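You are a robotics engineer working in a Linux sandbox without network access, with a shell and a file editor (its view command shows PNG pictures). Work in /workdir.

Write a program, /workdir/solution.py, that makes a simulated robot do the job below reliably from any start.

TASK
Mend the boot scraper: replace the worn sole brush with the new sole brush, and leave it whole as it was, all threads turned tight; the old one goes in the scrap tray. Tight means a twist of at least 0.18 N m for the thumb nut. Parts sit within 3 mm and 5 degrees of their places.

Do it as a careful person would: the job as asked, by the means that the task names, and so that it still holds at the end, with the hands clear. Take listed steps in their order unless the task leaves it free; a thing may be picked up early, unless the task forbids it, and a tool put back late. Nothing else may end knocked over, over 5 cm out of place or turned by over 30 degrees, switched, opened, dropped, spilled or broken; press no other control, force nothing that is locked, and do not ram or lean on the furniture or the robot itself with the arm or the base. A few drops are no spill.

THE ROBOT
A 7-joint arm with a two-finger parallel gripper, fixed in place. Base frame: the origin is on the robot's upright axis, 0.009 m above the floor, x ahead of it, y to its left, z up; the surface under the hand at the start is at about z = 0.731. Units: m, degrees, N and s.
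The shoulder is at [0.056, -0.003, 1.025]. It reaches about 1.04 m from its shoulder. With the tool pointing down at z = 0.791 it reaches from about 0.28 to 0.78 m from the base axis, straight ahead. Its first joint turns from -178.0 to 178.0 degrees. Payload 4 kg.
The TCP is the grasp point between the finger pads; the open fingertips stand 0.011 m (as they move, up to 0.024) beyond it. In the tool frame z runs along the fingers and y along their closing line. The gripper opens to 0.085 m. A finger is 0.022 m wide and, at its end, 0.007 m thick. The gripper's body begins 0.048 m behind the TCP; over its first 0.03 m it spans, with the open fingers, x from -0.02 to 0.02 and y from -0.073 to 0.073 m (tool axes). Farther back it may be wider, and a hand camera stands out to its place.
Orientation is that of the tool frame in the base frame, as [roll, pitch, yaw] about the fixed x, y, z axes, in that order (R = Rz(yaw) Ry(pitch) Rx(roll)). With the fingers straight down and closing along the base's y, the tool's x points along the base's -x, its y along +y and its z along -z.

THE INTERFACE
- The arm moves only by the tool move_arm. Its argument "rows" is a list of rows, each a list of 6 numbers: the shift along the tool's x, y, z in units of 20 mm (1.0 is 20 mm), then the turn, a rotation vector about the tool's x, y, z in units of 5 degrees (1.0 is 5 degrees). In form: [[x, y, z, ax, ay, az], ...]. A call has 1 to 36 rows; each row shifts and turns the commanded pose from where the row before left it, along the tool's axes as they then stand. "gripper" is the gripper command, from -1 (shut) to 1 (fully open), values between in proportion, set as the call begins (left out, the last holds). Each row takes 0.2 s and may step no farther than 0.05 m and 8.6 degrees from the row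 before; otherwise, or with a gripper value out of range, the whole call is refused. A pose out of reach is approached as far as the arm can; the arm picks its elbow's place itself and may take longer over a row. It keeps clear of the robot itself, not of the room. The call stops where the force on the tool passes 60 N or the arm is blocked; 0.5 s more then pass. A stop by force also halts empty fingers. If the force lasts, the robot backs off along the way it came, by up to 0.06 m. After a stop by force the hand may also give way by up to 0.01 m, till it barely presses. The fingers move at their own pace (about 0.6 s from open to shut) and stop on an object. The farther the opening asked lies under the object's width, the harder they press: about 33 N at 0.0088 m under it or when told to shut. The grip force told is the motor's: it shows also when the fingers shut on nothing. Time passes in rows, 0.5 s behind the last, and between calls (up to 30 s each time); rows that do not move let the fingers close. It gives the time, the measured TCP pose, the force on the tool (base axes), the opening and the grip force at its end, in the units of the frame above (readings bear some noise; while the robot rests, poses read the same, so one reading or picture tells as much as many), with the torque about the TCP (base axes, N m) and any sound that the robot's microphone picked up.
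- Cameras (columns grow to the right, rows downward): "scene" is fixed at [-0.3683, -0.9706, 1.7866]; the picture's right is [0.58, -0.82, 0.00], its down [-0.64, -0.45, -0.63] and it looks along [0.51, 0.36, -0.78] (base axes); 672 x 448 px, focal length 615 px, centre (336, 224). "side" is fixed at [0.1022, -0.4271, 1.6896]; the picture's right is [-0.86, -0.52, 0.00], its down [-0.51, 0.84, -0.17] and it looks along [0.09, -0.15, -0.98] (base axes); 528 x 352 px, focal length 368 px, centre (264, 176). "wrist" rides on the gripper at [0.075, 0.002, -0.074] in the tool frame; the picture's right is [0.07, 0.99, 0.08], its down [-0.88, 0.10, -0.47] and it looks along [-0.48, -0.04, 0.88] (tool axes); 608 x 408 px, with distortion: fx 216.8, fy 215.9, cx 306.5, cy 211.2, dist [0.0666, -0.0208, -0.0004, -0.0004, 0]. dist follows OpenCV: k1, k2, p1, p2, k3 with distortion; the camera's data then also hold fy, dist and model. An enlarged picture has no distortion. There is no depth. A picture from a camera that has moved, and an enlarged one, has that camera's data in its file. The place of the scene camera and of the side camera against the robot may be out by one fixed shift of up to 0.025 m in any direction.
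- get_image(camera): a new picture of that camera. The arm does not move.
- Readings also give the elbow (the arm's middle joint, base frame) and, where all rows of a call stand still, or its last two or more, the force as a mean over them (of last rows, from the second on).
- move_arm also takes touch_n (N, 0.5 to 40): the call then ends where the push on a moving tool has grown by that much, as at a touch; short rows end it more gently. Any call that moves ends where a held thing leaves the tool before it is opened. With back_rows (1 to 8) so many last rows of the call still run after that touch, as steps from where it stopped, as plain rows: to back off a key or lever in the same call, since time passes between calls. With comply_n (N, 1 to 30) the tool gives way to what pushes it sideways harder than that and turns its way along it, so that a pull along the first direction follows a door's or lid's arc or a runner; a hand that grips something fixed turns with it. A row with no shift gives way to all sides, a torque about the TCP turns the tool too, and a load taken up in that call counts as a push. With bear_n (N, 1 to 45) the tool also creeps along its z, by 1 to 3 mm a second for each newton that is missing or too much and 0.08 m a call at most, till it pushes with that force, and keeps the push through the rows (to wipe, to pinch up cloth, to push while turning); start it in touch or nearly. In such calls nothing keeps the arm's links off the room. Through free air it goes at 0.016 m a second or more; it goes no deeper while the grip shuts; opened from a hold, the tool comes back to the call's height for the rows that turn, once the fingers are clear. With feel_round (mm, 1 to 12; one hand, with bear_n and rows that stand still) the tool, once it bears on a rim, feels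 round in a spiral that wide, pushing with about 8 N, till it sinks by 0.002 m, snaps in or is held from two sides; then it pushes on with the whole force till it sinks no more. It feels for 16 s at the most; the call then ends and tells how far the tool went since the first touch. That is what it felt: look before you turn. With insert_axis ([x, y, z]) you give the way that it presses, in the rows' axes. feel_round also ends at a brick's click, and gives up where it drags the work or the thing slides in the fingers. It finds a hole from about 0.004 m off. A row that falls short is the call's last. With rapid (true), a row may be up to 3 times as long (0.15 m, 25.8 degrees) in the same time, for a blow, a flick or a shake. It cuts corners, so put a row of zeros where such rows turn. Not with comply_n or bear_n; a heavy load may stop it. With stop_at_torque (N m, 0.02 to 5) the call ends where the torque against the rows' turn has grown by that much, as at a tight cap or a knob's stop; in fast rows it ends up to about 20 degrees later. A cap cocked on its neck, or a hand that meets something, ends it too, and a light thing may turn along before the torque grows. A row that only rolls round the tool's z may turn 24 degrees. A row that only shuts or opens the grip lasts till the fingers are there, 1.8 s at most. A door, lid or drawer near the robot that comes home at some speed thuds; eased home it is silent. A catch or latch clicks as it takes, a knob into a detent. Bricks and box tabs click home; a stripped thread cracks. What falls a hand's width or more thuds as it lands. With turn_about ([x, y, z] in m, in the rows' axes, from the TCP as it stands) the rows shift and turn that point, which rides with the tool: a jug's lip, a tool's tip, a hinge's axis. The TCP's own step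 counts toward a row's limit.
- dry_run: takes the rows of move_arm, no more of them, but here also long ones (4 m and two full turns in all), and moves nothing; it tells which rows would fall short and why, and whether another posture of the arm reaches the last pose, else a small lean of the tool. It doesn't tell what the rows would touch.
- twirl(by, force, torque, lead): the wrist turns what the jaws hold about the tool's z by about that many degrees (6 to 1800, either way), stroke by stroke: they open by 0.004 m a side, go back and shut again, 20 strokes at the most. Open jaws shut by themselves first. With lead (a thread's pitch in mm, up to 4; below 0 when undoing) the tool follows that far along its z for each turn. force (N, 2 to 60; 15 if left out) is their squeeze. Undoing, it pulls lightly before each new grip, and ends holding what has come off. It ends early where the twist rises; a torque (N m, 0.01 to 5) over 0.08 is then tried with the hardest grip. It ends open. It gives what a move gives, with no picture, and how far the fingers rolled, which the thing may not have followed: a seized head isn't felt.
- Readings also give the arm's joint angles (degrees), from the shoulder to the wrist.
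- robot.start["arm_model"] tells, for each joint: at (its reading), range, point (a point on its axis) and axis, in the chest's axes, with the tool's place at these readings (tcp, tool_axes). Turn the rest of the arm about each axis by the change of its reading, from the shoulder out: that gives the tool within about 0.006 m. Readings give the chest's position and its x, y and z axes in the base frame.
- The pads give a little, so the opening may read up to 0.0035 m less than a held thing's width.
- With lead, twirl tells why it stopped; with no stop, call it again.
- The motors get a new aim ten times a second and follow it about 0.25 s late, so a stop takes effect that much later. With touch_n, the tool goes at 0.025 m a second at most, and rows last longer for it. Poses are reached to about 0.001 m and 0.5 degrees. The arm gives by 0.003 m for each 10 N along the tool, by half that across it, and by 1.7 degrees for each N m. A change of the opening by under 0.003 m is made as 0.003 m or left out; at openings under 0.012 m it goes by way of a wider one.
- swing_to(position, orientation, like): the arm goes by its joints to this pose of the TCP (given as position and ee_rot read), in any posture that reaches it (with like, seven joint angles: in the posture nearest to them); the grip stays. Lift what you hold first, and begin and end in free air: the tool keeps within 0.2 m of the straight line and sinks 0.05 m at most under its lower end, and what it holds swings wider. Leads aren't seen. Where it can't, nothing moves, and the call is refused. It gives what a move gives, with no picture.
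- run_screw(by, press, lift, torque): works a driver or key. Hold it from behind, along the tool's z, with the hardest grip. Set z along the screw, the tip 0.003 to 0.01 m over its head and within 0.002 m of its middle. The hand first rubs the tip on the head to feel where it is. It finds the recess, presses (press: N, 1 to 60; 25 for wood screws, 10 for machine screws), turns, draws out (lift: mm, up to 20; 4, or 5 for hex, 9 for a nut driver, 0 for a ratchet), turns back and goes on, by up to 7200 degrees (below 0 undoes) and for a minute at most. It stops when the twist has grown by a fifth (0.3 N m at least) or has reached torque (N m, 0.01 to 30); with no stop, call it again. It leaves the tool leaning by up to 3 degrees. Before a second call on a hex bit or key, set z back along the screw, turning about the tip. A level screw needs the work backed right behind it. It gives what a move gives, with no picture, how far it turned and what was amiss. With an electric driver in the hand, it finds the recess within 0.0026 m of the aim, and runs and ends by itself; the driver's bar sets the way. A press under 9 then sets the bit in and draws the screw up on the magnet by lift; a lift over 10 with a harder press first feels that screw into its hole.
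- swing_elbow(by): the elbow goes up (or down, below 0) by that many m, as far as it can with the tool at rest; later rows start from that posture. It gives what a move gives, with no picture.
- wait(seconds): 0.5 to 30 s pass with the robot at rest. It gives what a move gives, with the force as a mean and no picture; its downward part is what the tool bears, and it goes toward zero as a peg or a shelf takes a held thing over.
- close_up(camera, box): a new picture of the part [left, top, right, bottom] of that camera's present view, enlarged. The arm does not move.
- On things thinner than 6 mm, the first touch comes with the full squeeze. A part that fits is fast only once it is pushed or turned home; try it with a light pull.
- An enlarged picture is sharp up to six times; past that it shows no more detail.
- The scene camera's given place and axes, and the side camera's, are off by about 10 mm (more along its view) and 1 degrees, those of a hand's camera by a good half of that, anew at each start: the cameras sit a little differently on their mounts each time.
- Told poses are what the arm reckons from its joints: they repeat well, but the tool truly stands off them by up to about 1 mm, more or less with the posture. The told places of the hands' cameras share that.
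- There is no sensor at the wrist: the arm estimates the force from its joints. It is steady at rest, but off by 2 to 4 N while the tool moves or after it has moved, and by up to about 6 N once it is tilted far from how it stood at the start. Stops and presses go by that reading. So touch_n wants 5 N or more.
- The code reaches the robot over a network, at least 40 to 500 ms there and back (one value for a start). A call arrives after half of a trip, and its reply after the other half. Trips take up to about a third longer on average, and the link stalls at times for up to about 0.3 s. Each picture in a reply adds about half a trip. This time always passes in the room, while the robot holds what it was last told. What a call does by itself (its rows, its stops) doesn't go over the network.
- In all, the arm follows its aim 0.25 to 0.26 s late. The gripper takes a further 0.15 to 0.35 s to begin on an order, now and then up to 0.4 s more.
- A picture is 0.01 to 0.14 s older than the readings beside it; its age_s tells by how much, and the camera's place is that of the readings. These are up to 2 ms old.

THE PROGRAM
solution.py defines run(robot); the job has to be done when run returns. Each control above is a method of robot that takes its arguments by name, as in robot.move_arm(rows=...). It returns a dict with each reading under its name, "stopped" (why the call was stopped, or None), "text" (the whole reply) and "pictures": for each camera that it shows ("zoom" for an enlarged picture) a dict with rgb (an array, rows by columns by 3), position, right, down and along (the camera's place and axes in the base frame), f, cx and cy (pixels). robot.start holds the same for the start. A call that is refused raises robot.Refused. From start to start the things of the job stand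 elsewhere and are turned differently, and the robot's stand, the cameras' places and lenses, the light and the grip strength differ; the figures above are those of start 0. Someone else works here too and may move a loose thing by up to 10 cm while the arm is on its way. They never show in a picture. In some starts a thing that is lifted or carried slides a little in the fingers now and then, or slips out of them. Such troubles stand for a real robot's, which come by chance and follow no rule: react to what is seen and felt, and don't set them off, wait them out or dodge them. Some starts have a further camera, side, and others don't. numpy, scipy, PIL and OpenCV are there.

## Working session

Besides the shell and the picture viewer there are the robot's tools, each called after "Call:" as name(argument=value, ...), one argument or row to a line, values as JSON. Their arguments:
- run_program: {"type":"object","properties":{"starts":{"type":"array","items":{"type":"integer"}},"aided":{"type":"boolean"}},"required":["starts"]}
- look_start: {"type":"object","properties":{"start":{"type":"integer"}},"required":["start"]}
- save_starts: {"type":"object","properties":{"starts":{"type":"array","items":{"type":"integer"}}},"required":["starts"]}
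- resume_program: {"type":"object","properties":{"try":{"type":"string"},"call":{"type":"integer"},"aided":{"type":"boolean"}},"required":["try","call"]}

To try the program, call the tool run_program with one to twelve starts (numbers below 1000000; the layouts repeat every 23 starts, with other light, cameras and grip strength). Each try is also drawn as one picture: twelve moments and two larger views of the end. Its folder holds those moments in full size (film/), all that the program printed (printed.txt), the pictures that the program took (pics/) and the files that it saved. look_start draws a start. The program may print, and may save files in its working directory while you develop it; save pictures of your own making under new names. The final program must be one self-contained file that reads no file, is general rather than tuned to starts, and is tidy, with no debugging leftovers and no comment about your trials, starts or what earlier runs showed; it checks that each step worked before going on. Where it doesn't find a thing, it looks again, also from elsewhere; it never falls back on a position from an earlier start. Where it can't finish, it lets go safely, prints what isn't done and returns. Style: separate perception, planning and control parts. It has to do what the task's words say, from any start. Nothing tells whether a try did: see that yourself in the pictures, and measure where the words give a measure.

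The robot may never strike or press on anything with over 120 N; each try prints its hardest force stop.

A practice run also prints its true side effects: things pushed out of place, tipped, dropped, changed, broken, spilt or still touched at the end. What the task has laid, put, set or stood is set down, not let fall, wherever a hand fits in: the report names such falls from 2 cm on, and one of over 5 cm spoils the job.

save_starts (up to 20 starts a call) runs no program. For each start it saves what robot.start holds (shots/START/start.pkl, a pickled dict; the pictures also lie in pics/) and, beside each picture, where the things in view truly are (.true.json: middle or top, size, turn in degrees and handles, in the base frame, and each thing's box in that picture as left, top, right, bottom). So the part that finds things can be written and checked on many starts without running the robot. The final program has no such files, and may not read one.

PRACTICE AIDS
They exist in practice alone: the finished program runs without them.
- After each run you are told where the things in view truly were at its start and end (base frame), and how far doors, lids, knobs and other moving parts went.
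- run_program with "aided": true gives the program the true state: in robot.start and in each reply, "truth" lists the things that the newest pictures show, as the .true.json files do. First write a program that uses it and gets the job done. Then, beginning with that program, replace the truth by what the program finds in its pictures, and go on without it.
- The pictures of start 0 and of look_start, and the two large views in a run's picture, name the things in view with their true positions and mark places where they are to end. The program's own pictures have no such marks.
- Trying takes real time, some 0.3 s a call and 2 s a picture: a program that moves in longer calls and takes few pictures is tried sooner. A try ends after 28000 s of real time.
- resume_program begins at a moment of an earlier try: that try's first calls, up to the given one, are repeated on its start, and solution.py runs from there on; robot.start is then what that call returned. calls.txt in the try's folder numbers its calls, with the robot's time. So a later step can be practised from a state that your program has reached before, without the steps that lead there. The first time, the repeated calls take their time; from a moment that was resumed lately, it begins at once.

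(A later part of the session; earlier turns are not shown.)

Call:
run_program(
  starts=[2312,2313,2314,2315,2316,2317,2318,2319,2320,2321,2322,2323],
)

```text
start 2312: the program ran to its end; ended at 1291 s after 243 calls; force stops 0; side effects: none; picture: runs/030_start2312/film.png
truly, at the start (base frame, m): boot scraper middle [0.197, -0.65, 0.781], turned -139.0 degrees; new sole brush middle [-0.015, -0.709, 0.753], turned -128.0 degrees; thumb nut middle [0.13, -0.575, 0.767], turned -139.0 degrees; thumb nut middle [0.263, -0.726, 0.769], turned -67.0 degrees; worn sole brush middle [0.197, -0.65, 0.761], turned -139.0 degrees; scrap tray top [0.329, -0.509, 0.736], turned -136.0 degrees; scrap tray middle [0.329, -0.509, 0.745], turned -136.0 degrees; long stud middle [0.506, -0.329, 0.755], turned -121.0 degrees; short stud middle [0.529, -0.29, 0.752], turned -121.0 degrees
truly, at the end (base frame, m): boot scraper middle [0.197, -0.65, 0.781], turned -139.0 degrees; new sole brush middle [0.197, -0.65, 0.761], turned -139.0 degrees; thumb nut middle [0.131, -0.574, 0.767], turned -91.0 degrees; thumb nut middle [0.263, -0.725, 0.767], turned 2.0 degrees; worn sole brush middle [0.33, -0.51, 0.757], turned -136.0 degrees; scrap tray top [0.329, -0.509, 0.736], turned -136.0 degrees; scrap tray middle [0.329, -0.509, 0.745], turned -136.0 degrees; leaflet middle [0.362, -0.917, 0.855], turned -149.0 degrees; long stud middle [0.506, -0.329, 0.755], turned -121.0 degrees; nozzle middle [-0.068, -0.892, 0.766], turned -168.0 degrees
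Could not seat the new brush on the studs: something is in the fingers' way.
The boot scraper is mended.

start 2313: the program ran to its end; ended at 1114 s after 286 calls; force stops 0; side effects: none; picture: runs/030_start2313/film.png
truly, at the start (base frame, m): boot scraper middle [0.32, 0.47, 0.793], turned -38.0 degrees; new sole brush middle [0.612, 0.406, 0.767], turned -46.0 degrees; thumb nut middle [0.261, 0.395, 0.78], turned 92.0 degrees; thumb nut middle [0.378, 0.545, 0.78], turned -38.0 degrees; worn sole brush middle [0.32, 0.47, 0.774], turned -38.0 degrees; scrap tray top [0.186, 0.625, 0.75], turned -37.0 degrees; nozzle middle [0.67, 0.32, 0.78], turned 13.0 degrees; air tube middle [0.717, 0.37, 0.821], turned -89.0 degrees; drip cup middle [0.627, 0.25, 0.755], turned -49.0 degrees; felt filter middle [0.665, 0.152, 0.755], turned -54.0 degrees
truly, at the end (base frame, m): boot scraper middle [0.319, 0.469, 0.793], turned -38.0 degrees; new sole brush middle [0.32, 0.469, 0.774], turned -38.0 degrees; thumb nut middle [0.261, 0.394, 0.78], turned 12.0 degrees; thumb nut middle [0.378, 0.544, 0.78], turned 27.0 degrees; worn sole brush middle [0.186, 0.624, 0.771], turned -37.0 degrees; scrap tray top [0.186, 0.625, 0.75], turned -37.0 degrees; scrap tray middle [0.186, 0.625, 0.759], turned -37.0 degrees; drip cup middle [0.627, 0.25, 0.755], turned -49.0 degrees; leaflet middle [0.463, 0.778, 0.876], turned -49.0 degrees; nozzle middle [0.67, 0.32, 0.78], turned 13.0 degrees
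Could not seat the new brush on the studs: the thing slipped out of the fingers.
Could not screw the far thumb nut tight: the thread did not take the thumb nut.
The boot scraper is mended.

start 2314: the program ran to its end; ended at 1146 s after 225 calls; force stops 0; side effects: none; picture: runs/030_start2314/film.png
truly, at the start (base frame, m): boot scraper middle [0.524, -0.42, 0.789], turned -121.0 degrees; new sole brush middle [0.403, -0.606, 0.761], turned -86.0 degrees; thumb nut middle [0.438, -0.368, 0.777], turned 63.0 degrees; thumb nut middle [0.61, -0.472, 0.777], turned -6.0 degrees; worn sole brush middle [0.524, -0.42, 0.769], turned -121.0 degrees; scrap tray top [0.547, -0.22, 0.744], turned -120.0 degrees
truly, at the end (base frame, m): boot scraper middle [0.523, -0.419, 0.789], turned -121.0 degrees; new sole brush middle [0.523, -0.42, 0.769], turned -121.0 degrees; thumb nut middle [0.437, -0.367, 0.775], turned -48.0 degrees; thumb nut middle [0.609, -0.472, 0.775], turned -133.0 degrees; worn sole brush middle [0.547, -0.218, 0.765], turned -120.0 degrees; scrap tray top [0.547, -0.22, 0.744], turned -120.0 degrees; scrap tray middle [0.547, -0.22, 0.754], turned -120.0 degrees; nozzle middle [0.444, -0.704, 0.776], turned -46.0 degrees; leaflet middle [0.843, -0.414, 0.868], turned -114.0 degrees; air tube middle [0.498, -0.78, 0.815], turned -111.0 degrees; drip cup middle [0.35, -0.784, 0.748], turned -123.0 degrees
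The boot scraper is mended.

start 2315: the program ran to its end; ended at 1044 s after 196 calls; force stops 0; side effects: none; picture: runs/030_start2315/film.png
truly, at the start (base frame, m): boot scraper middle [0.511, 0.309, 0.785], turned -60.0 degrees; new sole brush middle [0.722, 0.202, 0.758], turned 129.0 degrees; thumb nut middle [0.425, 0.259, 0.772], turned -60.0 degrees; thumb nut middle [0.597, 0.36, 0.773], turned -14.0 degrees; worn sole brush middle [0.511, 0.309, 0.766], turned -60.0 degrees; scrap tray top [0.43, 0.518, 0.74], turned -64.0 degrees; nozzle middle [0.777, 0.089, 0.773], turned -62.0 degrees; drip cup middle [0.746, -0.021, 0.745], turned -24.0 degrees; air tube middle [0.85, 0.087, 0.811], turned -113.0 degrees; felt filter middle [0.712, -0.111, 0.745], turned -8.0 degrees
truly, at the end (base frame, m): boot scraper middle [0.511, 0.31, 0.785], turned -60.0 degrees; new sole brush middle [0.512, 0.31, 0.766], turned 120.0 degrees; thumb nut middle [0.425, 0.259, 0.772], turned -32.0 degrees; thumb nut middle [0.597, 0.36, 0.772], turned 9.0 degrees; worn sole brush middle [0.429, 0.519, 0.762], turned -64.0 degrees; scrap tray top [0.43, 0.518, 0.74], turned -64.0 degrees; scrap tray middle [0.43, 0.518, 0.75], turned -64.0 degrees; nozzle middle [0.777, 0.089, 0.773], turned -62.0 degrees
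The boot scraper is mended.

start 2316: the program ran to its end; ended at 1047 s after 198 calls; force stops 0; side effects: none; picture: runs/030_start2316/film.png
truly, at the start (base frame, m): boot scraper middle [0.546, -0.427, 0.79], turned -79.0 degrees; new sole brush middle [0.568, -0.631, 0.763], turned 81.0 degrees; thumb nut middle [0.45, -0.446, 0.776], turned -79.0 degrees; thumb nut middle [0.641, -0.409, 0.776], turned 6.0 degrees; worn sole brush middle [0.546, -0.427, 0.771], turned -79.0 degrees; scrap tray top [0.571, -0.201, 0.746], turned -99.0 degrees
truly, at the end (base frame, m): boot scraper middle [0.545, -0.427, 0.79], turned -79.0 degrees; new sole brush middle [0.546, -0.427, 0.771], turned 101.0 degrees; thumb nut middle [0.45, -0.445, 0.776], turned 29.0 degrees; thumb nut middle [0.641, -0.409, 0.776], turned -66.0 degrees; worn sole brush middle [0.571, -0.2, 0.767], turned -99.0 degrees; scrap tray top [0.571, -0.201, 0.746], turned -99.0 degrees; scrap tray middle [0.571, -0.201, 0.755], turned -99.0 degrees; leaflet middle [0.882, -0.419, 0.877], turned -99.0 degrees; long stud middle [0.557, 0.048, 0.765], turned -91.0 degrees
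The boot scraper is mended.

start 2317: the program ran to its end; ended at 1010 s after 216 calls; force stops 0; side effects: none; picture: runs/030_start2317/film.png
truly, at the start (base frame, m): boot scraper middle [0.54, -0.365, 0.782], turned -114.0 degrees; new sole brush middle [0.506, -0.565, 0.755], turned -109.0 degrees; thumb nut middle [0.45, -0.325, 0.771], turned -148.0 degrees; thumb nut middle [0.629, -0.405, 0.77], turned 131.0 degrees; worn sole brush middle [0.54, -0.365, 0.763], turned -114.0 degrees; scrap tray top [0.588, -0.156, 0.738], turned -107.0 degrees; long stud middle [0.545, 0.069, 0.757], turned -104.0 degrees; short stud middle [0.556, 0.112, 0.755], turned -104.0 degrees; short stud middle [0.567, 0.156, 0.755], turned -104.0 degrees; cricket shoe middle [0.726, 0.162, 0.832], turned -103.0 degrees; long stud middle [0.578, 0.2, 0.757], turned -104.0 degrees; stud holder middle [0.567, 0.156, 0.742], turned -104.0 degrees
truly, at the end (base frame, m): boot scraper middle [0.54, -0.364, 0.782], turned -114.0 degrees; new sole brush middle [0.539, -0.364, 0.763], turned -114.0 degrees; thumb nut middle [0.45, -0.324, 0.769], turned -68.0 degrees; thumb nut middle [0.629, -0.404, 0.769], turned -120.0 degrees; worn sole brush middle [0.587, -0.156, 0.759], turned -107.0 degrees; scrap tray top [0.588, -0.156, 0.738], turned -107.0 degrees; scrap tray middle [0.588, -0.156, 0.748], turned -107.0 degrees; nozzle middle [0.513, -0.666, 0.773], turned -94.0 degrees; leaflet middle [0.856, -0.458, 0.875], turned -102.0 degrees; air tube middle [0.54, -0.75, 0.809], turned -123.0 degrees; long stud middle [0.545, 0.069, 0.757], turned -104.0 degrees
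Could not seat the new brush on the studs: something is in the fingers' way.
The boot scraper is mended.

start 2318: the program ran to its end; ended at 1180 s after 200 calls; force stops 0; side effects: none; picture: runs/030_start2318/film.png
truly, at the start (base frame, m): boot scraper middle [0.537, -0.429, 0.792], turned -95.0 degrees; new sole brush middle [0.417, -0.615, 0.766], turned -88.0 degrees; thumb nut middle [0.442, -0.421, 0.779], turned -95.0 degrees; thumb nut middle [0.631, -0.437, 0.779], turned -95.0 degrees; worn sole brush middle [0.537, -0.429, 0.773], turned -95.0 degrees; scrap tray top [0.492, -0.225, 0.749], turned -96.0 degrees; scrap tray middle [0.492, -0.225, 0.758], turned -96.0 degrees; long stud middle [0.442, 0.005, 0.768], turned -69.0 degrees; short stud middle [0.426, 0.047, 0.766], turned -69.0 degrees; cricket shoe middle [0.584, 0.122, 0.843], turned -94.0 degrees; short stud middle [0.41, 0.089, 0.766], turned -69.0 degrees
truly, at the end (base frame, m): boot scraper middle [0.536, -0.428, 0.792], turned -95.0 degrees; new sole brush middle [0.536, -0.429, 0.773], turned -95.0 degrees; thumb nut middle [0.441, -0.42, 0.779], turned -4.0 degrees; thumb nut middle [0.631, -0.436, 0.779], turned 13.0 degrees; worn sole brush middle [0.494, -0.225, 0.769], turned -96.0 degrees; scrap tray top [0.492, -0.225, 0.749], turned -96.0 degrees; scrap tray middle [0.492, -0.225, 0.758], turned -96.0 degrees; leaflet middle [0.787, -0.494, 0.877], turned -92.0 degrees; nozzle middle [0.483, -0.762, 0.78], turned -59.0 degrees; long stud middle [0.442, 0.005, 0.768], turned -69.0 degrees
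The boot scraper is mended.

start 2319: the program ran to its end; ended at 1236 s after 217 calls; force stops 0; side effects: none; picture: runs/030_start2319/film.png
truly, at the start (base frame, m): boot scraper middle [0.275, -0.59, 0.792], turned -125.0 degrees; new sole brush middle [0.198, -0.761, 0.765], turned -136.0 degrees; thumb nut middle [0.196, -0.535, 0.779], turned -125.0 degrees; thumb nut middle [0.354, -0.644, 0.779], turned 17.0 degrees; worn sole brush middle [0.275, -0.59, 0.773], turned -125.0 degrees; scrap tray top [0.418, -0.43, 0.748], turned -113.0 degrees
truly, at the end (base frame, m): boot scraper middle [0.275, -0.589, 0.792], turned -124.0 degrees; new sole brush middle [0.275, -0.59, 0.773], turned -124.0 degrees; thumb nut middle [0.196, -0.535, 0.779], turned -22.0 degrees; thumb nut middle [0.354, -0.644, 0.779], turned -51.0 degrees; worn sole brush middle [0.418, -0.43, 0.769], turned -112.0 degrees; scrap tray top [0.418, -0.43, 0.748], turned -113.0 degrees; scrap tray middle [0.418, -0.43, 0.758], turned -113.0 degrees; leaflet middle [0.55, -0.753, 0.87], turned -117.0 degrees; nozzle middle [0.11, -0.889, 0.783], turned -116.0 degrees; drip cup middle [0.03, -0.87, 0.754], turned -128.0 degrees
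Could not seat the new brush on the studs: the brush is not where it should be.
The boot scraper is mended.

start 2320: the program ran to its end; ended at 905 s after 194 calls; force stops 0; side effects: none; picture: runs/030_start2320/film.png
truly, at the start (base frame, m): boot scraper middle [0.447, 0.447, 0.787], turned -91.0 degrees; new sole brush middle [0.633, 0.21, 0.76], turned 85.0 degrees; thumb nut middle [0.351, 0.448, 0.774], turned 134.0 degrees; thumb nut middle [0.543, 0.446, 0.774], turned -91.0 degrees; worn sole brush middle [0.447, 0.447, 0.768], turned -91.0 degrees; scrap tray top [0.46, 0.64, 0.743], turned -89.0 degrees; air tube middle [0.608, 0.065, 0.815], turned -67.0 degrees; drip cup middle [0.442, -0.018, 0.749], turned -42.0 degrees; nozzle middle [0.615, 0.133, 0.777], turned -33.0 degrees; felt filter middle [0.365, -0.124, 0.749], turned -80.0 degrees; boot warmer base middle [0.563, -0.186, 0.777], turned -42.0 degrees
truly, at the end (base frame, m): boot scraper middle [0.447, 0.448, 0.787], turned -91.0 degrees; new sole brush middle [0.447, 0.447, 0.768], turned 89.0 degrees; thumb nut middle [0.351, 0.449, 0.774], turned -9.0 degrees; thumb nut middle [0.543, 0.447, 0.774], turned -64.0 degrees; worn sole brush middle [0.462, 0.64, 0.764], turned -89.0 degrees; scrap tray top [0.46, 0.64, 0.743], turned -89.0 degrees; scrap tray middle [0.46, 0.64, 0.753], turned -89.0 degrees; nozzle middle [0.615, 0.133, 0.777], turned -33.0 degrees; air tube middle [0.608, 0.065, 0.815], turned -67.0 degrees; drip cup middle [0.442, -0.018, 0.749], turned -42.0 degrees; leaflet middle [0.8, 0.514, 0.866], turned -87.0 degrees
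The boot scraper is mended.

start 2321: the program ran to its end; ended at 925 s after 195 calls; force stops 0; side effects: none; picture: runs/030_start2321/film.png
truly, at the start (base frame, m): boot scraper middle [0.366, 0.523, 0.788], turned 7.0 degrees; new sole brush middle [0.549, 0.53, 0.76], turned 10.0 degrees; thumb nut middle [0.38, 0.422, 0.775], turned -17.0 degrees; thumb nut middle [0.353, 0.623, 0.774], turned 7.0 degrees; worn sole brush middle [0.366, 0.523, 0.768], turned 7.0 degrees; scrap tray top [0.142, 0.516, 0.742], turned 12.0 degrees; long stud middle [-0.068, 0.387, 0.761], turned -10.0 degrees; short stud middle [-0.112, 0.395, 0.758], turned -10.0 degrees; cricket shoe middle [-0.201, 0.572, 0.836], turned 3.0 degrees; short stud middle [-0.157, 0.403, 0.758], turned -10.0 degrees; stud holder middle [-0.157, 0.403, 0.746], turned -10.0 degrees; scrap tray middle [0.142, 0.516, 0.752], turned 12.0 degrees; long stud middle [-0.201, 0.411, 0.761], turned -10.0 degrees
truly, at the end (base frame, m): boot scraper middle [0.366, 0.522, 0.788], turned 7.0 degrees; new sole brush middle [0.366, 0.523, 0.768], turned 8.0 degrees; thumb nut middle [0.379, 0.422, 0.774], turned -32.0 degrees; thumb nut middle [0.353, 0.623, 0.774], turned -3.0 degrees; worn sole brush middle [0.141, 0.516, 0.764], turned 12.0 degrees; scrap tray top [0.142, 0.516, 0.742], turned 12.0 degrees; scrap tray middle [0.142, 0.516, 0.752], turned 12.0 degrees; nozzle middle [0.663, 0.64, 0.775], turned -40.0 degrees; leaflet middle [0.386, 0.849, 0.875], turned -2.0 degrees; drip cup middle [0.714, 0.553, 0.746], turned 21.0 degrees; air tube middle [0.727, 0.66, 0.813], turned -29.0 degrees
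The boot scraper is mended.

start 2322: the program ran to its end; ended at 1145 s after 227 calls; force stops 0; side effects: none; picture: runs/030_start2322/film.png
truly, at the start (base frame, m): boot scraper middle [0.519, -0.342, 0.781], turned -94.0 degrees; new sole brush middle [0.486, -0.549, 0.753], turned 95.0 degrees; thumb nut middle [0.418, -0.334, 0.768], turned -151.0 degrees; thumb nut middle [0.62, -0.349, 0.769], turned -9.0 degrees; worn sole brush middle [0.519, -0.342, 0.761], turned -94.0 degrees; scrap tray top [0.526, -0.134, 0.735], turned -104.0 degrees; scrap tray middle [0.526, -0.134, 0.745], turned -104.0 degrees
truly, at the end (base frame, m): boot scraper middle [0.518, -0.341, 0.781], turned -94.0 degrees; new sole brush middle [0.519, -0.341, 0.761], turned 86.0 degrees; thumb nut middle [0.417, -0.333, 0.767], turned -148.0 degrees; thumb nut middle [0.62, -0.349, 0.767], turned -20.0 degrees; worn sole brush middle [0.526, -0.134, 0.757], turned -105.0 degrees; scrap tray top [0.526, -0.134, 0.735], turned -104.0 degrees; scrap tray middle [0.526, -0.134, 0.745], turned -104.0 degrees; nozzle middle [0.572, -0.621, 0.767], turned -129.0 degrees; drip cup middle [0.466, -0.671, 0.74], turned -97.0 degrees; leaflet middle [0.852, -0.237, 0.86], turned -92.0 degrees
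Could not screw the far thumb nut tight: the thread did not take the thumb nut.
The boot scraper is mended.

start 2323: the program ran to its end; ended at 1106 s after 199 calls; force stops 0; side effects: none; picture: runs/030_start2323/film.png
truly, at the start (base frame, m): boot scraper middle [0.249, -0.543, 0.779], turned -135.0 degrees; new sole brush middle [0.142, -0.757, 0.752], turned 45.0 degrees; thumb nut middle [0.179, -0.474, 0.766], turned -135.0 degrees; thumb nut middle [0.319, -0.612, 0.768], turned -117.0 degrees; worn sole brush middle [0.249, -0.543, 0.76], turned -135.0 degrees; scrap tray top [0.361, -0.363, 0.735], turned -131.0 degrees; cricket shoe middle [0.659, -0.139, 0.829], turned -131.0 degrees; long stud middle [0.469, -0.134, 0.754], turned -146.0 degrees; short stud middle [0.506, -0.109, 0.752], turned -146.0 degrees; short stud middle [0.543, -0.084, 0.752], turned -146.0 degrees; stud holder middle [0.543, -0.084, 0.739], turned -146.0 degrees; long stud middle [0.581, -0.059, 0.754], turned -146.0 degrees; scrap tray middle [0.361, -0.363, 0.745], turned -131.0 degrees
truly, at the end (base frame, m): boot scraper middle [0.25, -0.542, 0.779], turned -134.0 degrees; new sole brush middle [0.249, -0.543, 0.76], turned 45.0 degrees; thumb nut middle [0.179, -0.474, 0.766], turned -95.0 degrees; thumb nut middle [0.32, -0.611, 0.766], turned -71.0 degrees; worn sole brush middle [0.361, -0.363, 0.756], turned -131.0 degrees; scrap tray top [0.361, -0.363, 0.735], turned -131.0 degrees; scrap tray middle [0.361, -0.363, 0.745], turned -131.0 degrees; nozzle middle [0.036, -0.791, 0.77], turned -77.0 degrees; leaflet middle [0.521, -0.729, 0.859], turned -119.0 degrees
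The boot scraper is mended.
```

View /workdir/runs/030_start2313/film.png

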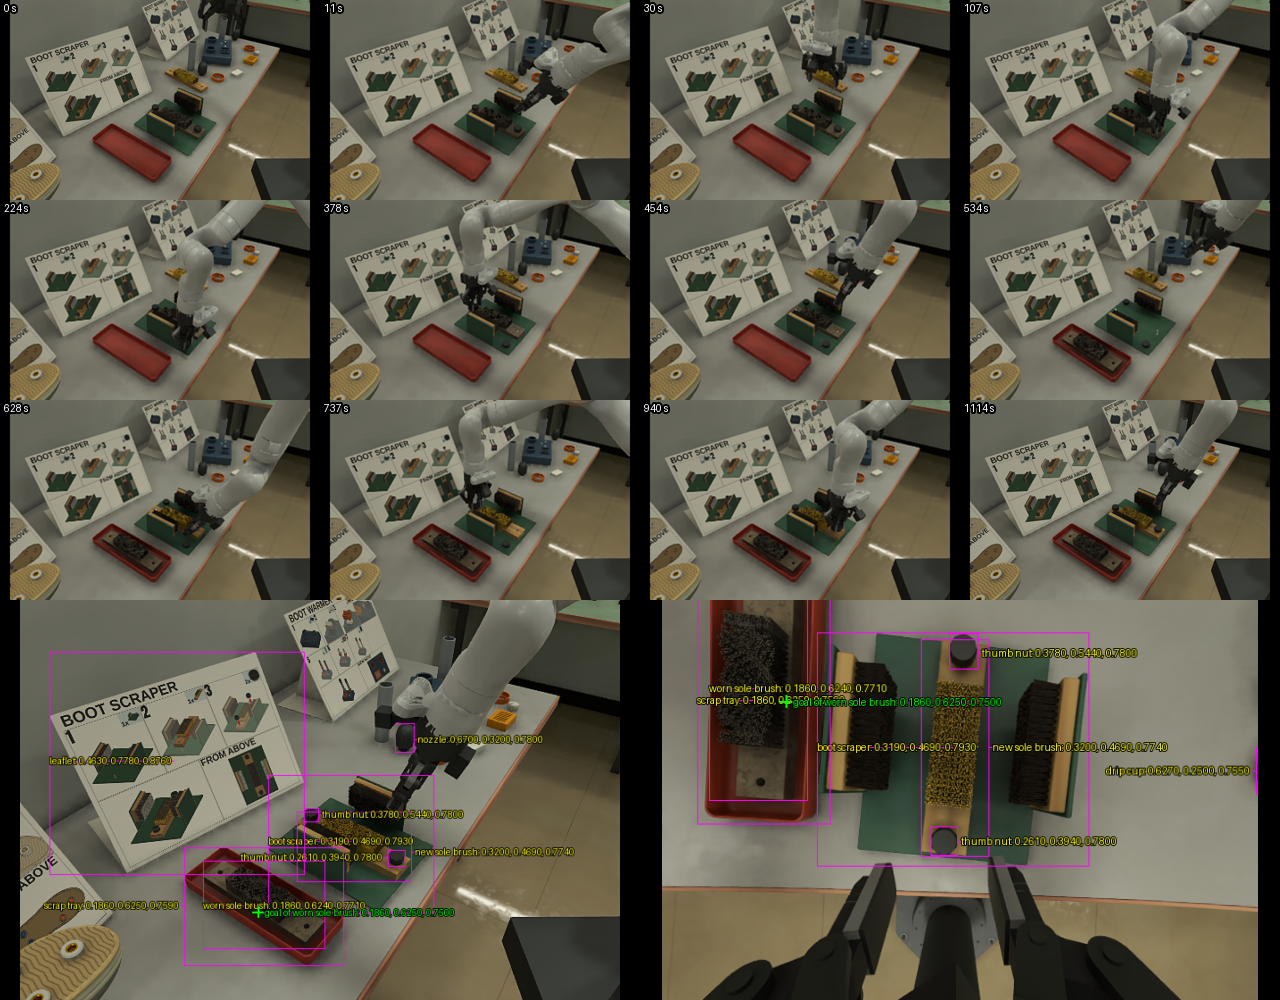

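```bash
cd /workdir; ls runs/030_start2313; grep -n "twirl" runs/030_start2313/calls.txt | cut -c1-260; grep -h "twirl" runs/028_start2300/trace.txt | tail -4 | cut -c1-520
```

```text
calls.txt
film
film.png
pics
printed.txt
solution.py
42:42 107.1 s twirl
43:43 175.8 s twirl
44:44 211.3 s twirl
64:64 308.2 s twirl
65:65 377.6 s twirl
66:66 430.0 s twirl
248:248 826.6 s twirl
249:249 891.9 s twirl
250:250 903.4 s twirl
278:278 1016.3 s twirl
279:279 1094.7 s twirl
280:280 1106.5 s twirl
190 w878 refit_nut/twirl twirl {'by': 1800, 'lead': 1.2, 'force': 20, 'torque': 0.3} t957.9 [0.1793, -0.4732, 0.7902] [179.3, 0.0, 73.8] F[0.87, 0.43, -2.2] M[-0.02, 0.22, -0.03] w0.0412 g0.0 j[-41, 56, 62, 99, -57, 62, -163]  EXTRA ['fingers rolled: 780.0', 'strokes: 5']
191 w933 refit_nut/twirl twirl {'by': 1800, 'lead': 1.2, 'force': 20, 'torque': 0.3} t1017.3 [0.1796, -0.473, 0.7886] [179.3, 0.3, 74.0] F[0.71, 0.15, 0.45] M[0.07, 0.09, 0.11] w0.0412 g0.1 j[-41, 56, 61, 99, -57, 61, -163]  EXTRA ['fingers rolled: 720.0', 'strokes: 5']
192 w996 refit_nut/twirl twirl {'by': 1800, 'lead': 1.2, 'force': 20, 'torque': 0.3} t1083.5 [0.1794, -0.4732, 0.7873] [-179.5, 0.0, -119.6] F[-0.09, -0.74, -0.98] M[0.2, -0.11, 0.15] w0.0412 g0.0 j[-61, 44, 24, 98, -25, 43, -22] the twist at the wrist rose to the torque asked for EXTRA ['fingers rolled: 604.0', 'strokes: 6']
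193 w1009 refit_nut/twirl twirl {'by': 90, 'lead': 1.2, 'force': 20, 'torque': 0.3} t1095.3 [0.1793, -0.4733, 0.7874] [-179.7, 0.0, -130.8] F[-0.27, 0.51, -0.48] M[-0.03, -0.09, 0.01] w0.0412 g0.0 j[-59, 44, 27, 98, -28, 44, -31] the twist at the wrist rose to the torque asked for EXTRA ['fingers rolled: 7.0', 'strokes: 2']
```

Call:
run_program(
  starts=[40021,51130,62242,73353,84461,95571,106681,217795,328909,439011,540121,651234],
)

```text
start 40021: the program ran to its end; ended at 1209 s after 230 calls; force stops 0; side effects: none; picture: runs/031_start40021/film.png
truly, at the start (base frame, m): boot scraper middle [0.23, -0.543, 0.779], turned -128.0 degrees; new sole brush middle [0.143, -0.673, 0.753], turned -120.0 degrees; thumb nut middle [0.155, -0.484, 0.766], turned -2.0 degrees; thumb nut middle [0.305, -0.601, 0.767], turned 173.0 degrees; worn sole brush middle [0.23, -0.543, 0.76], turned -128.0 degrees; scrap tray top [0.356, -0.379, 0.736], turned -119.0 degrees; scrap tray middle [0.356, -0.379, 0.746], turned -119.0 degrees; long stud middle [0.475, -0.147, 0.756], turned -107.0 degrees; leaflet middle [0.548, -0.648, 0.87], turned -136.0 degrees
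truly, at the end (base frame, m): boot scraper middle [0.229, -0.542, 0.779], turned -128.0 degrees; new sole brush middle [0.229, -0.543, 0.76], turned -128.0 degrees; thumb nut middle [0.154, -0.484, 0.766], turned -169.0 degrees; thumb nut middle [0.304, -0.6, 0.766], turned 21.0 degrees; worn sole brush middle [0.357, -0.379, 0.757], turned -119.0 degrees; scrap tray top [0.356, -0.379, 0.736], turned -119.0 degrees; scrap tray middle [0.356, -0.379, 0.746], turned -119.0 degrees; leaflet middle [0.548, -0.648, 0.87], turned -136.0 degrees; nozzle middle [0.14, -0.839, 0.77], turned -93.0 degrees; long stud middle [0.475, -0.147, 0.756], turned -107.0 degrees
Could not screw the near thumb nut tight: the thread did not take the thumb nut.
The boot scraper is mended.

start 51130: the program ran to its end; ended at 1187 s after 199 calls; force stops 0; side effects: none; picture: runs/031_start51130/film.png
truly, at the start (base frame, m): boot scraper middle [0.23, -0.543, 0.779], turned -128.0 degrees; new sole brush middle [0.143, -0.673, 0.753], turned -120.0 degrees; thumb nut middle [0.155, -0.484, 0.766], turned -2.0 degrees; thumb nut middle [0.305, -0.601, 0.767], turned 173.0 degrees; worn sole brush middle [0.23, -0.543, 0.76], turned -128.0 degrees; scrap tray top [0.356, -0.379, 0.736], turned -119.0 degrees; cricket shoe middle [0.646, -0.138, 0.831], turned -127.0 degrees; long stud middle [0.475, -0.147, 0.756], turned -107.0 degrees; short stud middle [0.488, -0.104, 0.753], turned -107.0 degrees; short stud middle [0.501, -0.061, 0.753], turned -107.0 degrees; stud holder middle [0.501, -0.061, 0.741], turned -107.0 degrees; long stud middle [0.514, -0.018, 0.756], turned -107.0 degrees; scrap tray middle [0.356, -0.379, 0.746], turned -119.0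 degrees; leaflet middle [0.858, -0.298, 0.87], turned -137.0 degrees
truly, at the end (base frame, m): boot scraper middle [0.23, -0.542, 0.779], turned -128.0 degrees; new sole brush middle [0.229, -0.542, 0.76], turned -128.0 degrees; thumb nut middle [0.155, -0.484, 0.766], turned -166.0 degrees; thumb nut middle [0.305, -0.6, 0.766], turned 9.0 degrees; worn sole brush middle [0.355, -0.379, 0.757], turned -119.0 degrees; scrap tray top [0.356, -0.379, 0.736], turned -119.0 degrees; scrap tray middle [0.356, -0.379, 0.746], turned -119.0 degrees; leaflet middle [0.548, -0.648, 0.87], turned -136.0 degrees; nozzle middle [0.14, -0.839, 0.77], turned -93.0 degrees
The boot scraper is mended.

start 62242: the program ran to its end; ended at 1024 s after 197 calls; force stops 0; side effects: none; picture: runs/031_start62242/film.png
truly, at the start (base frame, m): boot scraper middle [0.293, -0.591, 0.787], turned -127.0 degrees; new sole brush middle [0.23, -0.776, 0.761], turned 47.0 degrees; thumb nut middle [0.216, -0.533, 0.774], turned 18.0 degrees; thumb nut middle [0.37, -0.648, 0.776], turned 142.0 degrees; worn sole brush middle [0.293, -0.591, 0.768], turned -127.0 degrees; scrap tray top [0.44, -0.478, 0.744], turned -134.0 degrees; scrap tray middle [0.44, -0.478, 0.753], turned -134.0 degrees; long stud middle [0.549, -0.265, 0.763], turned -123.0 degrees
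truly, at the end (base frame, m): boot scraper middle [0.293, -0.59, 0.787], turned -127.0 degrees; new sole brush middle [0.293, -0.59, 0.768], turned 54.0 degrees; thumb nut middle [0.216, -0.533, 0.774], turned -136.0 degrees; thumb nut middle [0.37, -0.648, 0.774], turned 2.0 degrees; worn sole brush middle [0.44, -0.48, 0.764], turned -135.0 degrees; scrap tray top [0.44, -0.478, 0.744], turned -134.0 degrees; scrap tray middle [0.44, -0.478, 0.753], turned -134.0 degrees; long stud middle [0.549, -0.265, 0.763], turned -123.0 degrees; leaflet middle [0.509, -0.887, 0.869], turned -151.0 degrees; drip cup middle [0.034, -0.853, 0.749], turned -146.0 degrees
The boot scraper is mended.

start 73353: the program ran to its end; ended at 1153 s after 229 calls; force stops 0; side effects: none; picture: runs/031_start73353/film.png
truly, at the start (base frame, m): boot scraper middle [0.5, -0.368, 0.797], turned -109.0 degrees; new sole brush middle [0.49, -0.587, 0.769], turned 81.0 degrees; thumb nut middle [0.404, -0.335, 0.785], turned -114.0 degrees; thumb nut middle [0.596, -0.401, 0.784], turned -161.0 degrees; worn sole brush middle [0.5, -0.368, 0.777], turned -109.0 degrees; scrap tray top [0.532, -0.157, 0.751], turned -97.0 degrees
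truly, at the end (base frame, m): boot scraper middle [0.5, -0.368, 0.797], turned -109.0 degrees; new sole brush middle [0.5, -0.368, 0.777], turned 71.0 degrees; thumb nut middle [0.404, -0.334, 0.783], turned -80.0 degrees; thumb nut middle [0.596, -0.401, 0.783], turned -101.0 degrees; worn sole brush middle [0.53, -0.158, 0.773], turned -97.0 degrees; scrap tray top [0.532, -0.157, 0.751], turned -97.0 degrees; scrap tray middle [0.532, -0.157, 0.761], turned -97.0 degrees; leaflet middle [0.836, -0.311, 0.874], turned -93.0 degrees
Could not screw the near thumb nut tight: the thread did not take the thumb nut.
The boot scraper is mended.

start 84461: the program ran to its end; ended at 1155 s after 274 calls; force stops 0; side effects: none; picture: runs/031_start84461/film.png
truly, at the start (base frame, m): boot scraper middle [0.214, -0.565, 0.791], turned -140.0 degrees; new sole brush middle [0.023, -0.686, 0.763], turned -161.0 degrees; thumb nut middle [0.149, -0.488, 0.778], turned 15.0 degrees; thumb nut middle [0.279, -0.642, 0.778], turned -153.0 degrees; worn sole brush middle [0.214, -0.565, 0.771], turned -140.0 degrees; scrap tray top [0.353, -0.445, 0.745], turned -135.0 degrees
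truly, at the end (base frame, m): boot scraper middle [0.214, -0.565, 0.791], turned -140.0 degrees; new sole brush middle [0.214, -0.565, 0.771], turned -140.0 degrees; thumb nut middle [0.149, -0.487, 0.777], turned -138.0 degrees; thumb nut middle [0.279, -0.642, 0.777], turned -126.0 degrees; worn sole brush middle [0.354, -0.445, 0.767], turned -136.0 degrees; scrap tray top [0.353, -0.445, 0.745], turned -135.0 degrees; scrap tray middle [0.353, -0.445, 0.755], turned -135.0 degrees; leaflet middle [0.464, -0.76, 0.864], turned -140.0 degrees; nozzle middle [-0.006, -0.842, 0.778], turned -123.0 degrees; air tube middle [0.011, -0.914, 0.816], turned -95.0 degrees
Could not seat the new brush on the studs: the thing slipped out of the fingers.
Could not screw the near thumb nut tight: the thread did not take the thumb nut.
The boot scraper is mended.

start 95571: the program ran to its end; ended at 1088 s after 198 calls; force stops 0; side effects: none; picture: runs/031_start95571/film.png
truly, at the start (base frame, m): boot scraper middle [0.5, -0.368, 0.797], turned -109.0 degrees; new sole brush middle [0.489, -0.587, 0.769], turned 81.0 degrees; thumb nut middle [0.404, -0.335, 0.785], turned -114.0 degrees; thumb nut middle [0.596, -0.402, 0.784], turned -161.0 degrees; worn sole brush middle [0.5, -0.368, 0.777], turned -109.0 degrees; scrap tray top [0.532, -0.157, 0.751], turned -97.0 degrees
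truly, at the end (base frame, m): boot scraper middle [0.5, -0.367, 0.797], turned -110.0 degrees; new sole brush middle [0.5, -0.367, 0.777], turned 70.0 degrees; thumb nut middle [0.404, -0.333, 0.783], turned -175.0 degrees; thumb nut middle [0.596, -0.401, 0.783], turned -95.0 degrees; worn sole brush middle [0.535, -0.158, 0.773], turned -97.0 degrees; scrap tray top [0.532, -0.157, 0.751], turned -97.0 degrees; scrap tray middle [0.532, -0.157, 0.761], turned -97.0 degrees; leaflet middle [0.836, -0.312, 0.874], turned -93.0 degrees; nozzle middle [0.498, -0.753, 0.786], turned -147.0 degrees
The boot scraper is mended.

start 106681: the program ran to its end; ended at 1013 s after 224 calls; force stops 0; side effects: none; picture: runs/031_start106681/film.png
truly, at the start (base frame, m): boot scraper middle [0.256, -0.642, 0.791], turned -156.0 degrees; new sole brush middle [0.05, -0.705, 0.764], turned -126.0 degrees; thumb nut middle [0.215, -0.552, 0.778], turned 82.0 degrees; thumb nut middle [0.297, -0.733, 0.777], turned -156.0 degrees; worn sole brush middle [0.256, -0.642, 0.771], turned -156.0 degrees; scrap tray top [0.388, -0.484, 0.746], turned -138.0 degrees
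truly, at the end (base frame, m): boot scraper middle [0.256, -0.639, 0.791], turned -156.0 degrees; new sole brush middle [0.256, -0.639, 0.771], turned -156.0 degrees; thumb nut middle [0.217, -0.548, 0.777], turned 76.0 degrees; thumb nut middle [0.296, -0.729, 0.777], turned 177.0 degrees; worn sole brush middle [0.387, -0.482, 0.767], turned -137.0 degrees; scrap tray top [0.388, -0.484, 0.746], turned -138.0 degrees; scrap tray middle [0.388, -0.484, 0.756], turned -138.0 degrees; leaflet middle [0.519, -0.82, 0.869], turned -129.0 degrees; nozzle middle [0.013, -0.881, 0.779], turned -169.0 degrees
The boot scraper is mended.

start 217795: the program ran to its end; ended at 1131 s after 228 calls; force stops 0; side effects: none; picture: runs/031_start217795/film.png
truly, at the start (base frame, m): boot scraper middle [0.154, -0.596, 0.783], turned -123.0 degrees; new sole brush middle [0.056, -0.791, 0.756], turned -129.0 degrees; thumb nut middle [0.07, -0.541, 0.771], turned 133.0 degrees; thumb nut middle [0.238, -0.65, 0.772], turned 120.0 degrees; worn sole brush middle [0.154, -0.596, 0.764], turned -123.0 degrees; scrap tray top [0.321, -0.461, 0.738], turned -140.0 degrees; scrap tray middle [0.321, -0.461, 0.748], turned -140.0 degrees
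truly, at the end (base frame, m): boot scraper middle [0.154, -0.594, 0.783], turned -123.0 degrees; new sole brush middle [0.154, -0.595, 0.764], turned -123.0 degrees; thumb nut middle [0.07, -0.54, 0.77], turned 136.0 degrees; thumb nut middle [0.238, -0.649, 0.77], turned 149.0 degrees; worn sole brush middle [0.321, -0.46, 0.76], turned -141.0 degrees; scrap tray top [0.321, -0.461, 0.738], turned -140.0 degrees; scrap tray middle [0.321, -0.461, 0.748], turned -140.0 degrees; leaflet middle [0.419, -0.833, 0.873], turned -140.0 degrees; drip cup middle [-0.079, -0.848, 0.742], turned 177.0 degrees; nozzle middle [-0.012, -0.916, 0.773], turned -168.0 degrees
Could not screw the near thumb nut tight: the thread did not take the thumb nut.
The boot scraper is mended.

start 328909: the program ran to its end; ended at 1333 s after 367 calls; force stops 0; side effects: none; picture: runs/031_start328909/film.png
truly, at the start (base frame, m): boot scraper middle [0.137, -0.597, 0.781], turned -155.0 degrees; new sole brush middle [-0.008, -0.727, 0.754], turned 38.0 degrees; thumb nut middle [0.096, -0.507, 0.768], turned -155.0 degrees; thumb nut middle [0.179, -0.687, 0.768], turned -155.0 degrees; worn sole brush middle [0.137, -0.597, 0.762], turned -155.0 degrees; scrap tray top [0.334, -0.481, 0.736], turned -153.0 degrees; drip cup middle [-0.117, -0.773, 0.742], turned -120.0 degrees
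truly, at the end (base frame, m): boot scraper middle [0.138, -0.597, 0.781], turned -155.0 degrees; new sole brush middle [0.138, -0.597, 0.762], turned 25.0 degrees; thumb nut middle [0.096, -0.507, 0.768], turned 142.0 degrees; thumb nut middle [0.179, -0.687, 0.768], turned -23.0 degrees; worn sole brush middle [0.335, -0.481, 0.758], turned -154.0 degrees; scrap tray top [0.334, -0.481, 0.736], turned -153.0 degrees; scrap tray middle [0.334, -0.481, 0.746], turned -153.0 degrees; leaflet middle [0.373, -0.783, 0.867], turned -143.0 degrees; nozzle middle [0.001, -0.862, 0.767], turned -115.0 degrees; drip cup middle [-0.117, -0.773, 0.742], turned -120.0 degrees; air tube middle [-0.095, -0.882, 0.808], turned -139.0 degrees
Could not seat the new brush on the studs: the thing slipped out of the fingers.
Could not seat the new brush on the studs: the thing slipped out of the fingers.
Could not seat the new brush on the studs: the thing slipped out of the fingers.
Could not screw the near thumb nut tight: the thread did not take the thumb nut.
The boot scraper is mended.

start 439011: the program ran to its end; ended at 1084 s after 220 calls; force stops 0; side effects: none; picture: runs/031_start439011/film.png
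truly, at the start (base frame, m): boot scraper middle [0.514, -0.496, 0.776], turned -72.0 degrees; new sole brush middle [0.472, -0.733, 0.75], turned -88.0 degrees; thumb nut middle [0.425, -0.525, 0.765], turned 143.0 degrees; thumb nut middle [0.604, -0.468, 0.765], turned 104.0 degrees; worn sole brush middle [0.514, -0.496, 0.758], turned -72.0 degrees; scrap tray top [0.562, -0.262, 0.734], turned -116.0 degrees
truly, at the end (base frame, m): boot scraper middle [0.514, -0.495, 0.776], turned -72.0 degrees; new sole brush middle [0.514, -0.496, 0.758], turned -72.0 degrees; thumb nut middle [0.424, -0.524, 0.763], turned 48.0 degrees; thumb nut middle [0.604, -0.466, 0.763], turned 6.0 degrees; worn sole brush middle [0.563, -0.261, 0.754], turned -116.0 degrees; scrap tray top [0.562, -0.262, 0.734], turned -116.0 degrees; scrap tray middle [0.562, -0.262, 0.743], turned -116.0 degrees; leaflet middle [0.818, -0.518, 0.867], turned -104.0 degrees; nozzle middle [0.557, -0.8, 0.766], turned -144.0 degrees; drip cup middle [0.417, -0.838, 0.738], turned -138.0 degrees; air tube middle [0.607, -0.865, 0.805], turned -139.0 degrees
The boot scraper is mended.

start 540121: the program ran to its end; ended at 1305 s after 256 calls; force stops 0; side effects: none; picture: runs/031_start540121/film.png
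truly, at the start (base frame, m): boot scraper middle [0.197, -0.65, 0.781], turned -139.0 degrees; new sole brush middle [-0.015, -0.709, 0.753], turned -128.0 degrees; thumb nut middle [0.13, -0.575, 0.767], turned -139.0 degrees; thumb nut middle [0.263, -0.726, 0.769], turned -67.0 degrees; worn sole brush middle [0.197, -0.65, 0.761], turned -139.0 degrees; scrap tray top [0.329, -0.509, 0.736], turned -136.0 degrees; scrap tray middle [0.329, -0.509, 0.745], turned -136.0 degrees
truly, at the end (base frame, m): boot scraper middle [0.197, -0.648, 0.781], turned -139.0 degrees; new sole brush middle [0.197, -0.649, 0.761], turned -139.0 degrees; thumb nut middle [0.131, -0.573, 0.767], turned -93.0 degrees; thumb nut middle [0.263, -0.723, 0.767], turned 2.0 degrees; worn sole brush middle [0.328, -0.509, 0.757], turned -136.0 degrees; scrap tray top [0.329, -0.509, 0.736], turned -136.0 degrees; scrap tray middle [0.329, -0.509, 0.745], turned -136.0 degrees; leaflet middle [0.362, -0.917, 0.855], turned -149.0 degrees; nozzle middle [-0.068, -0.892, 0.766], turned -168.0 degrees; long stud middle [0.506, -0.329, 0.755], turned -121.0 degrees
Could not screw the far thumb nut tight: the thread did not take the thumb nut.
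The boot scraper is mended.

start 651234: the program ran to its end; ended at 1227 s after 227 calls; force stops 0; side effects: none; picture: runs/031_start651234/film.png
truly, at the start (base frame, m): boot scraper middle [0.197, -0.65, 0.781], turned -139.0 degrees; new sole brush middle [-0.015, -0.709, 0.753], turned -128.0 degrees; thumb nut middle [0.131, -0.575, 0.767], turned -139.0 degrees; thumb nut middle [0.263, -0.725, 0.769], turned -67.0 degrees; worn sole brush middle [0.197, -0.65, 0.761], turned -139.0 degrees; scrap tray top [0.329, -0.508, 0.736], turned -136.0 degrees; scrap tray middle [0.329, -0.508, 0.745], turned -136.0 degrees; long stud middle [0.506, -0.329, 0.755], turned -121.0 degrees; short stud middle [0.529, -0.29, 0.752], turned -121.0 degrees; cricket shoe middle [0.652, -0.364, 0.83], turned -145.0 degrees; short stud middle [0.553, -0.252, 0.752], turned -121.0 degrees; stud holder middle [0.553, -0.252, 0.74], turned -121.0 degrees; long stud middle [0.576, -0.213, 0.755], turned -121.0 degrees
truly, at the end (base frame, m): boot scraper middle [0.198, -0.647, 0.781], turned -139.0 degrees; new sole brush middle [0.197, -0.647, 0.761], turned -139.0 degrees; thumb nut middle [0.131, -0.571, 0.767], turned -98.0 degrees; thumb nut middle [0.264, -0.722, 0.767], turned -1.0 degrees; worn sole brush middle [0.329, -0.51, 0.757], turned -136.0 degrees; scrap tray top [0.329, -0.508, 0.736], turned -136.0 degrees; scrap tray middle [0.329, -0.508, 0.745], turned -136.0 degrees; leaflet middle [0.362, -0.917, 0.855], turned -149.0 degrees; long stud middle [0.506, -0.329, 0.755], turned -121.0 degrees; nozzle middle [-0.067, -0.892, 0.766], turned -168.0 degrees
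The boot scraper is mended.
```

```bash
cd /workdir && R=runs/031_start328909; awk '{printf "%s:%s:%s ", $1,$2,substr($4,1,4)}' $R/calls.txt | cut -c1400-4700; echo; ls $R/pics | grep wrist.png | tr '\n' ' ' | sed 's/_wrist.png//g'
```

```text
 105:556.8:clos 106:557.0:clos 107:557.2:get_ 108:559.1:move 109:560.9:move 110:564.3:move 111:564.4:get_ 112:566.3:move 113:567.1:move 114:567.2:get_ 115:567.5:clos 116:571.0:move 117:571.8:move 118:572.6:move 119:574.6:move 120:576.4:move 121:578.5:move 122:578.6:get_ 123:581.1:move 124:581.2:get_ 125:583.4:move 126:583.5:get_ 127:586.0:move 128:586.0:get_ 129:588.5:move 130:588.6:get_ 131:600.6:move 132:603.3:move 133:606.7:move 134:606.8:get_ 135:608.8:move 136:609.6:move 137:612.4:move 138:612.5:get_ 139:613.5:move 140:613.6:get_ 141:616.8:move 142:618.9:move 143:619.0:get_ 144:620.4:move 145:622.6:move 146:623.6:move 147:626.0:move 148:626.0:get_ 149:628.5:move 150:628.6:get_ 151:628.9:clos 152:629.1:clos 153:629.2:get_ 154:631.2:move 155:633.0:move 156:636.4:move 157:636.5:get_ 158:638.3:move 159:639.1:move 160:639.1:get_ 161:639.4:clos 162:641.9:move 163:642.7:move 164:643.5:move 165:645.5:move 166:647.5:move 167:649.6:move 168:649.7:get_ 169:652.2:move 170:652.3:get_ 171:654.5:move 172:654.6:get_ 173:657.1:move 174:657.2:get_ 175:659.7:move 176:659.8:get_ 177:671.6:move 178:674.4:move 179:677.7:move 180:677.8:get_ 181:679.7:move 182:680.5:move 183:683.3:move 184:683.4:get_ 185:684.3:move 186:684.4:get_ 187:687.6:move 188:690.2:move 189:690.3:get_ 190:691.7:move 191:693.9:move 192:695.0:move 193:697.2:move 194:697.3:get_ 195:699.8:move 196:699.9:get_ 197:700.1:clos 198:700.3:clos 199:700.5:get_ 200:702.5:move 201:704.3:move 202:707.6:move 203:707.7:get_ 204:709.5:move 205:710.3:move 206:710.4:get_ 207:710.8:clos 208:713.2:move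 209:714.0:move 210:714.8:move 211:716.8:move 212:718.8:move 213:721.0:move 214:721.1:get_ 215:723.6:move 216:723.6:get_ 217:725.9:move 218:726.0:get_ 219:728.4:move 220:728.5:get_ 221:731.1:move 222:731.2:get_ 223:742.5:move 224:745.3:move 225:748.6:move 226:748.7:get_ 227:750.7:move 228:751.5:move 229:754.3:move 230:754.4:get_ 231:755.3:move 232:755.4:get_ 233:758.6:move 234:760.9:move 235:761.0:get_ 236:762.3:move 237:764.5:move 238:765.5:move 239:767.9:move 240:768.0:get_ 241:770.5:move 242:770.5:get_ 243:770.8:clos 244:771.0:clos 245:771.2:get_ 246:773.1:move 247:774.9:move 248:778.3:move 249:778.4:get_ 250:780.2:move 251:781.0:move 252:781.1:get_ 253:781.4:clos 254:787.1:move 255:787.2:get_ 256:790.5:move 257:790.6:get_ 258:790.9:get_ 259:794.6:move 260:794.7:get_ 261:796.5:move 262:796.5:get_ 263:797.5:move 264:799.9:move 265:802.2:move 266:802.3:get_ 267:803.7:move 268:803.8:get_ 269:804.8:move 270:807.0:move 271:808.1:move 272:809.7:move 273:809.8:get_ 274:812.9:move 275:814.7:move 276:814.8:clos 277:815.9:move 278:817.9:move 279:818.0:clos 280:820.0:move 281:820.8:move 282:820.8:clos 283:822.8:move 284:826.8:move 285:830.5:move 286:832.1:move 287:832.2:clos 288:832.4:clos 289:834.3:move 290:837.1:move 291:838.3:move 292:847.3:move 293:852.9:move 294:854.1:move 295:913.2:twir 296:973.0:twir 297:1022.0:twir 298:1033.7:twir 299:1034.9:move 300:1036.9:move 301:1037.0:clos 302:1038.1:move 303:1040.4:move 304:1040.6:get_ 305:1045.7:move 306:1047.5:move 307:1047.6:clos 308:1048.7:move 309:1050.7:move 310:1050.8:clos 311:1052.6:move 312:1053.4:move 313:1053.5:clos 314:1055.4:move 315:1059.4:move 316:1067.2:move 317:1069.2:move 318:1070.8:move 319:1070.9:clos 320:1071.1:clos 321:1072.2:move 322:1080.0:move 323:

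000 003 006 008 010 015 019 024 028 033 038 067 092 093 095 100 104 106 109 115 116 118 120 123 127 130 139 141 143 145 147 151 156 158 161 166 168 171 175 178 187 189 191 193 195 200 204 206 209 214 216 219 223 226 235 237 239 241 243 247 252 254 257 262 264 267 271 274 277 279 280 283 285 289 291 296 331 363 398 
```

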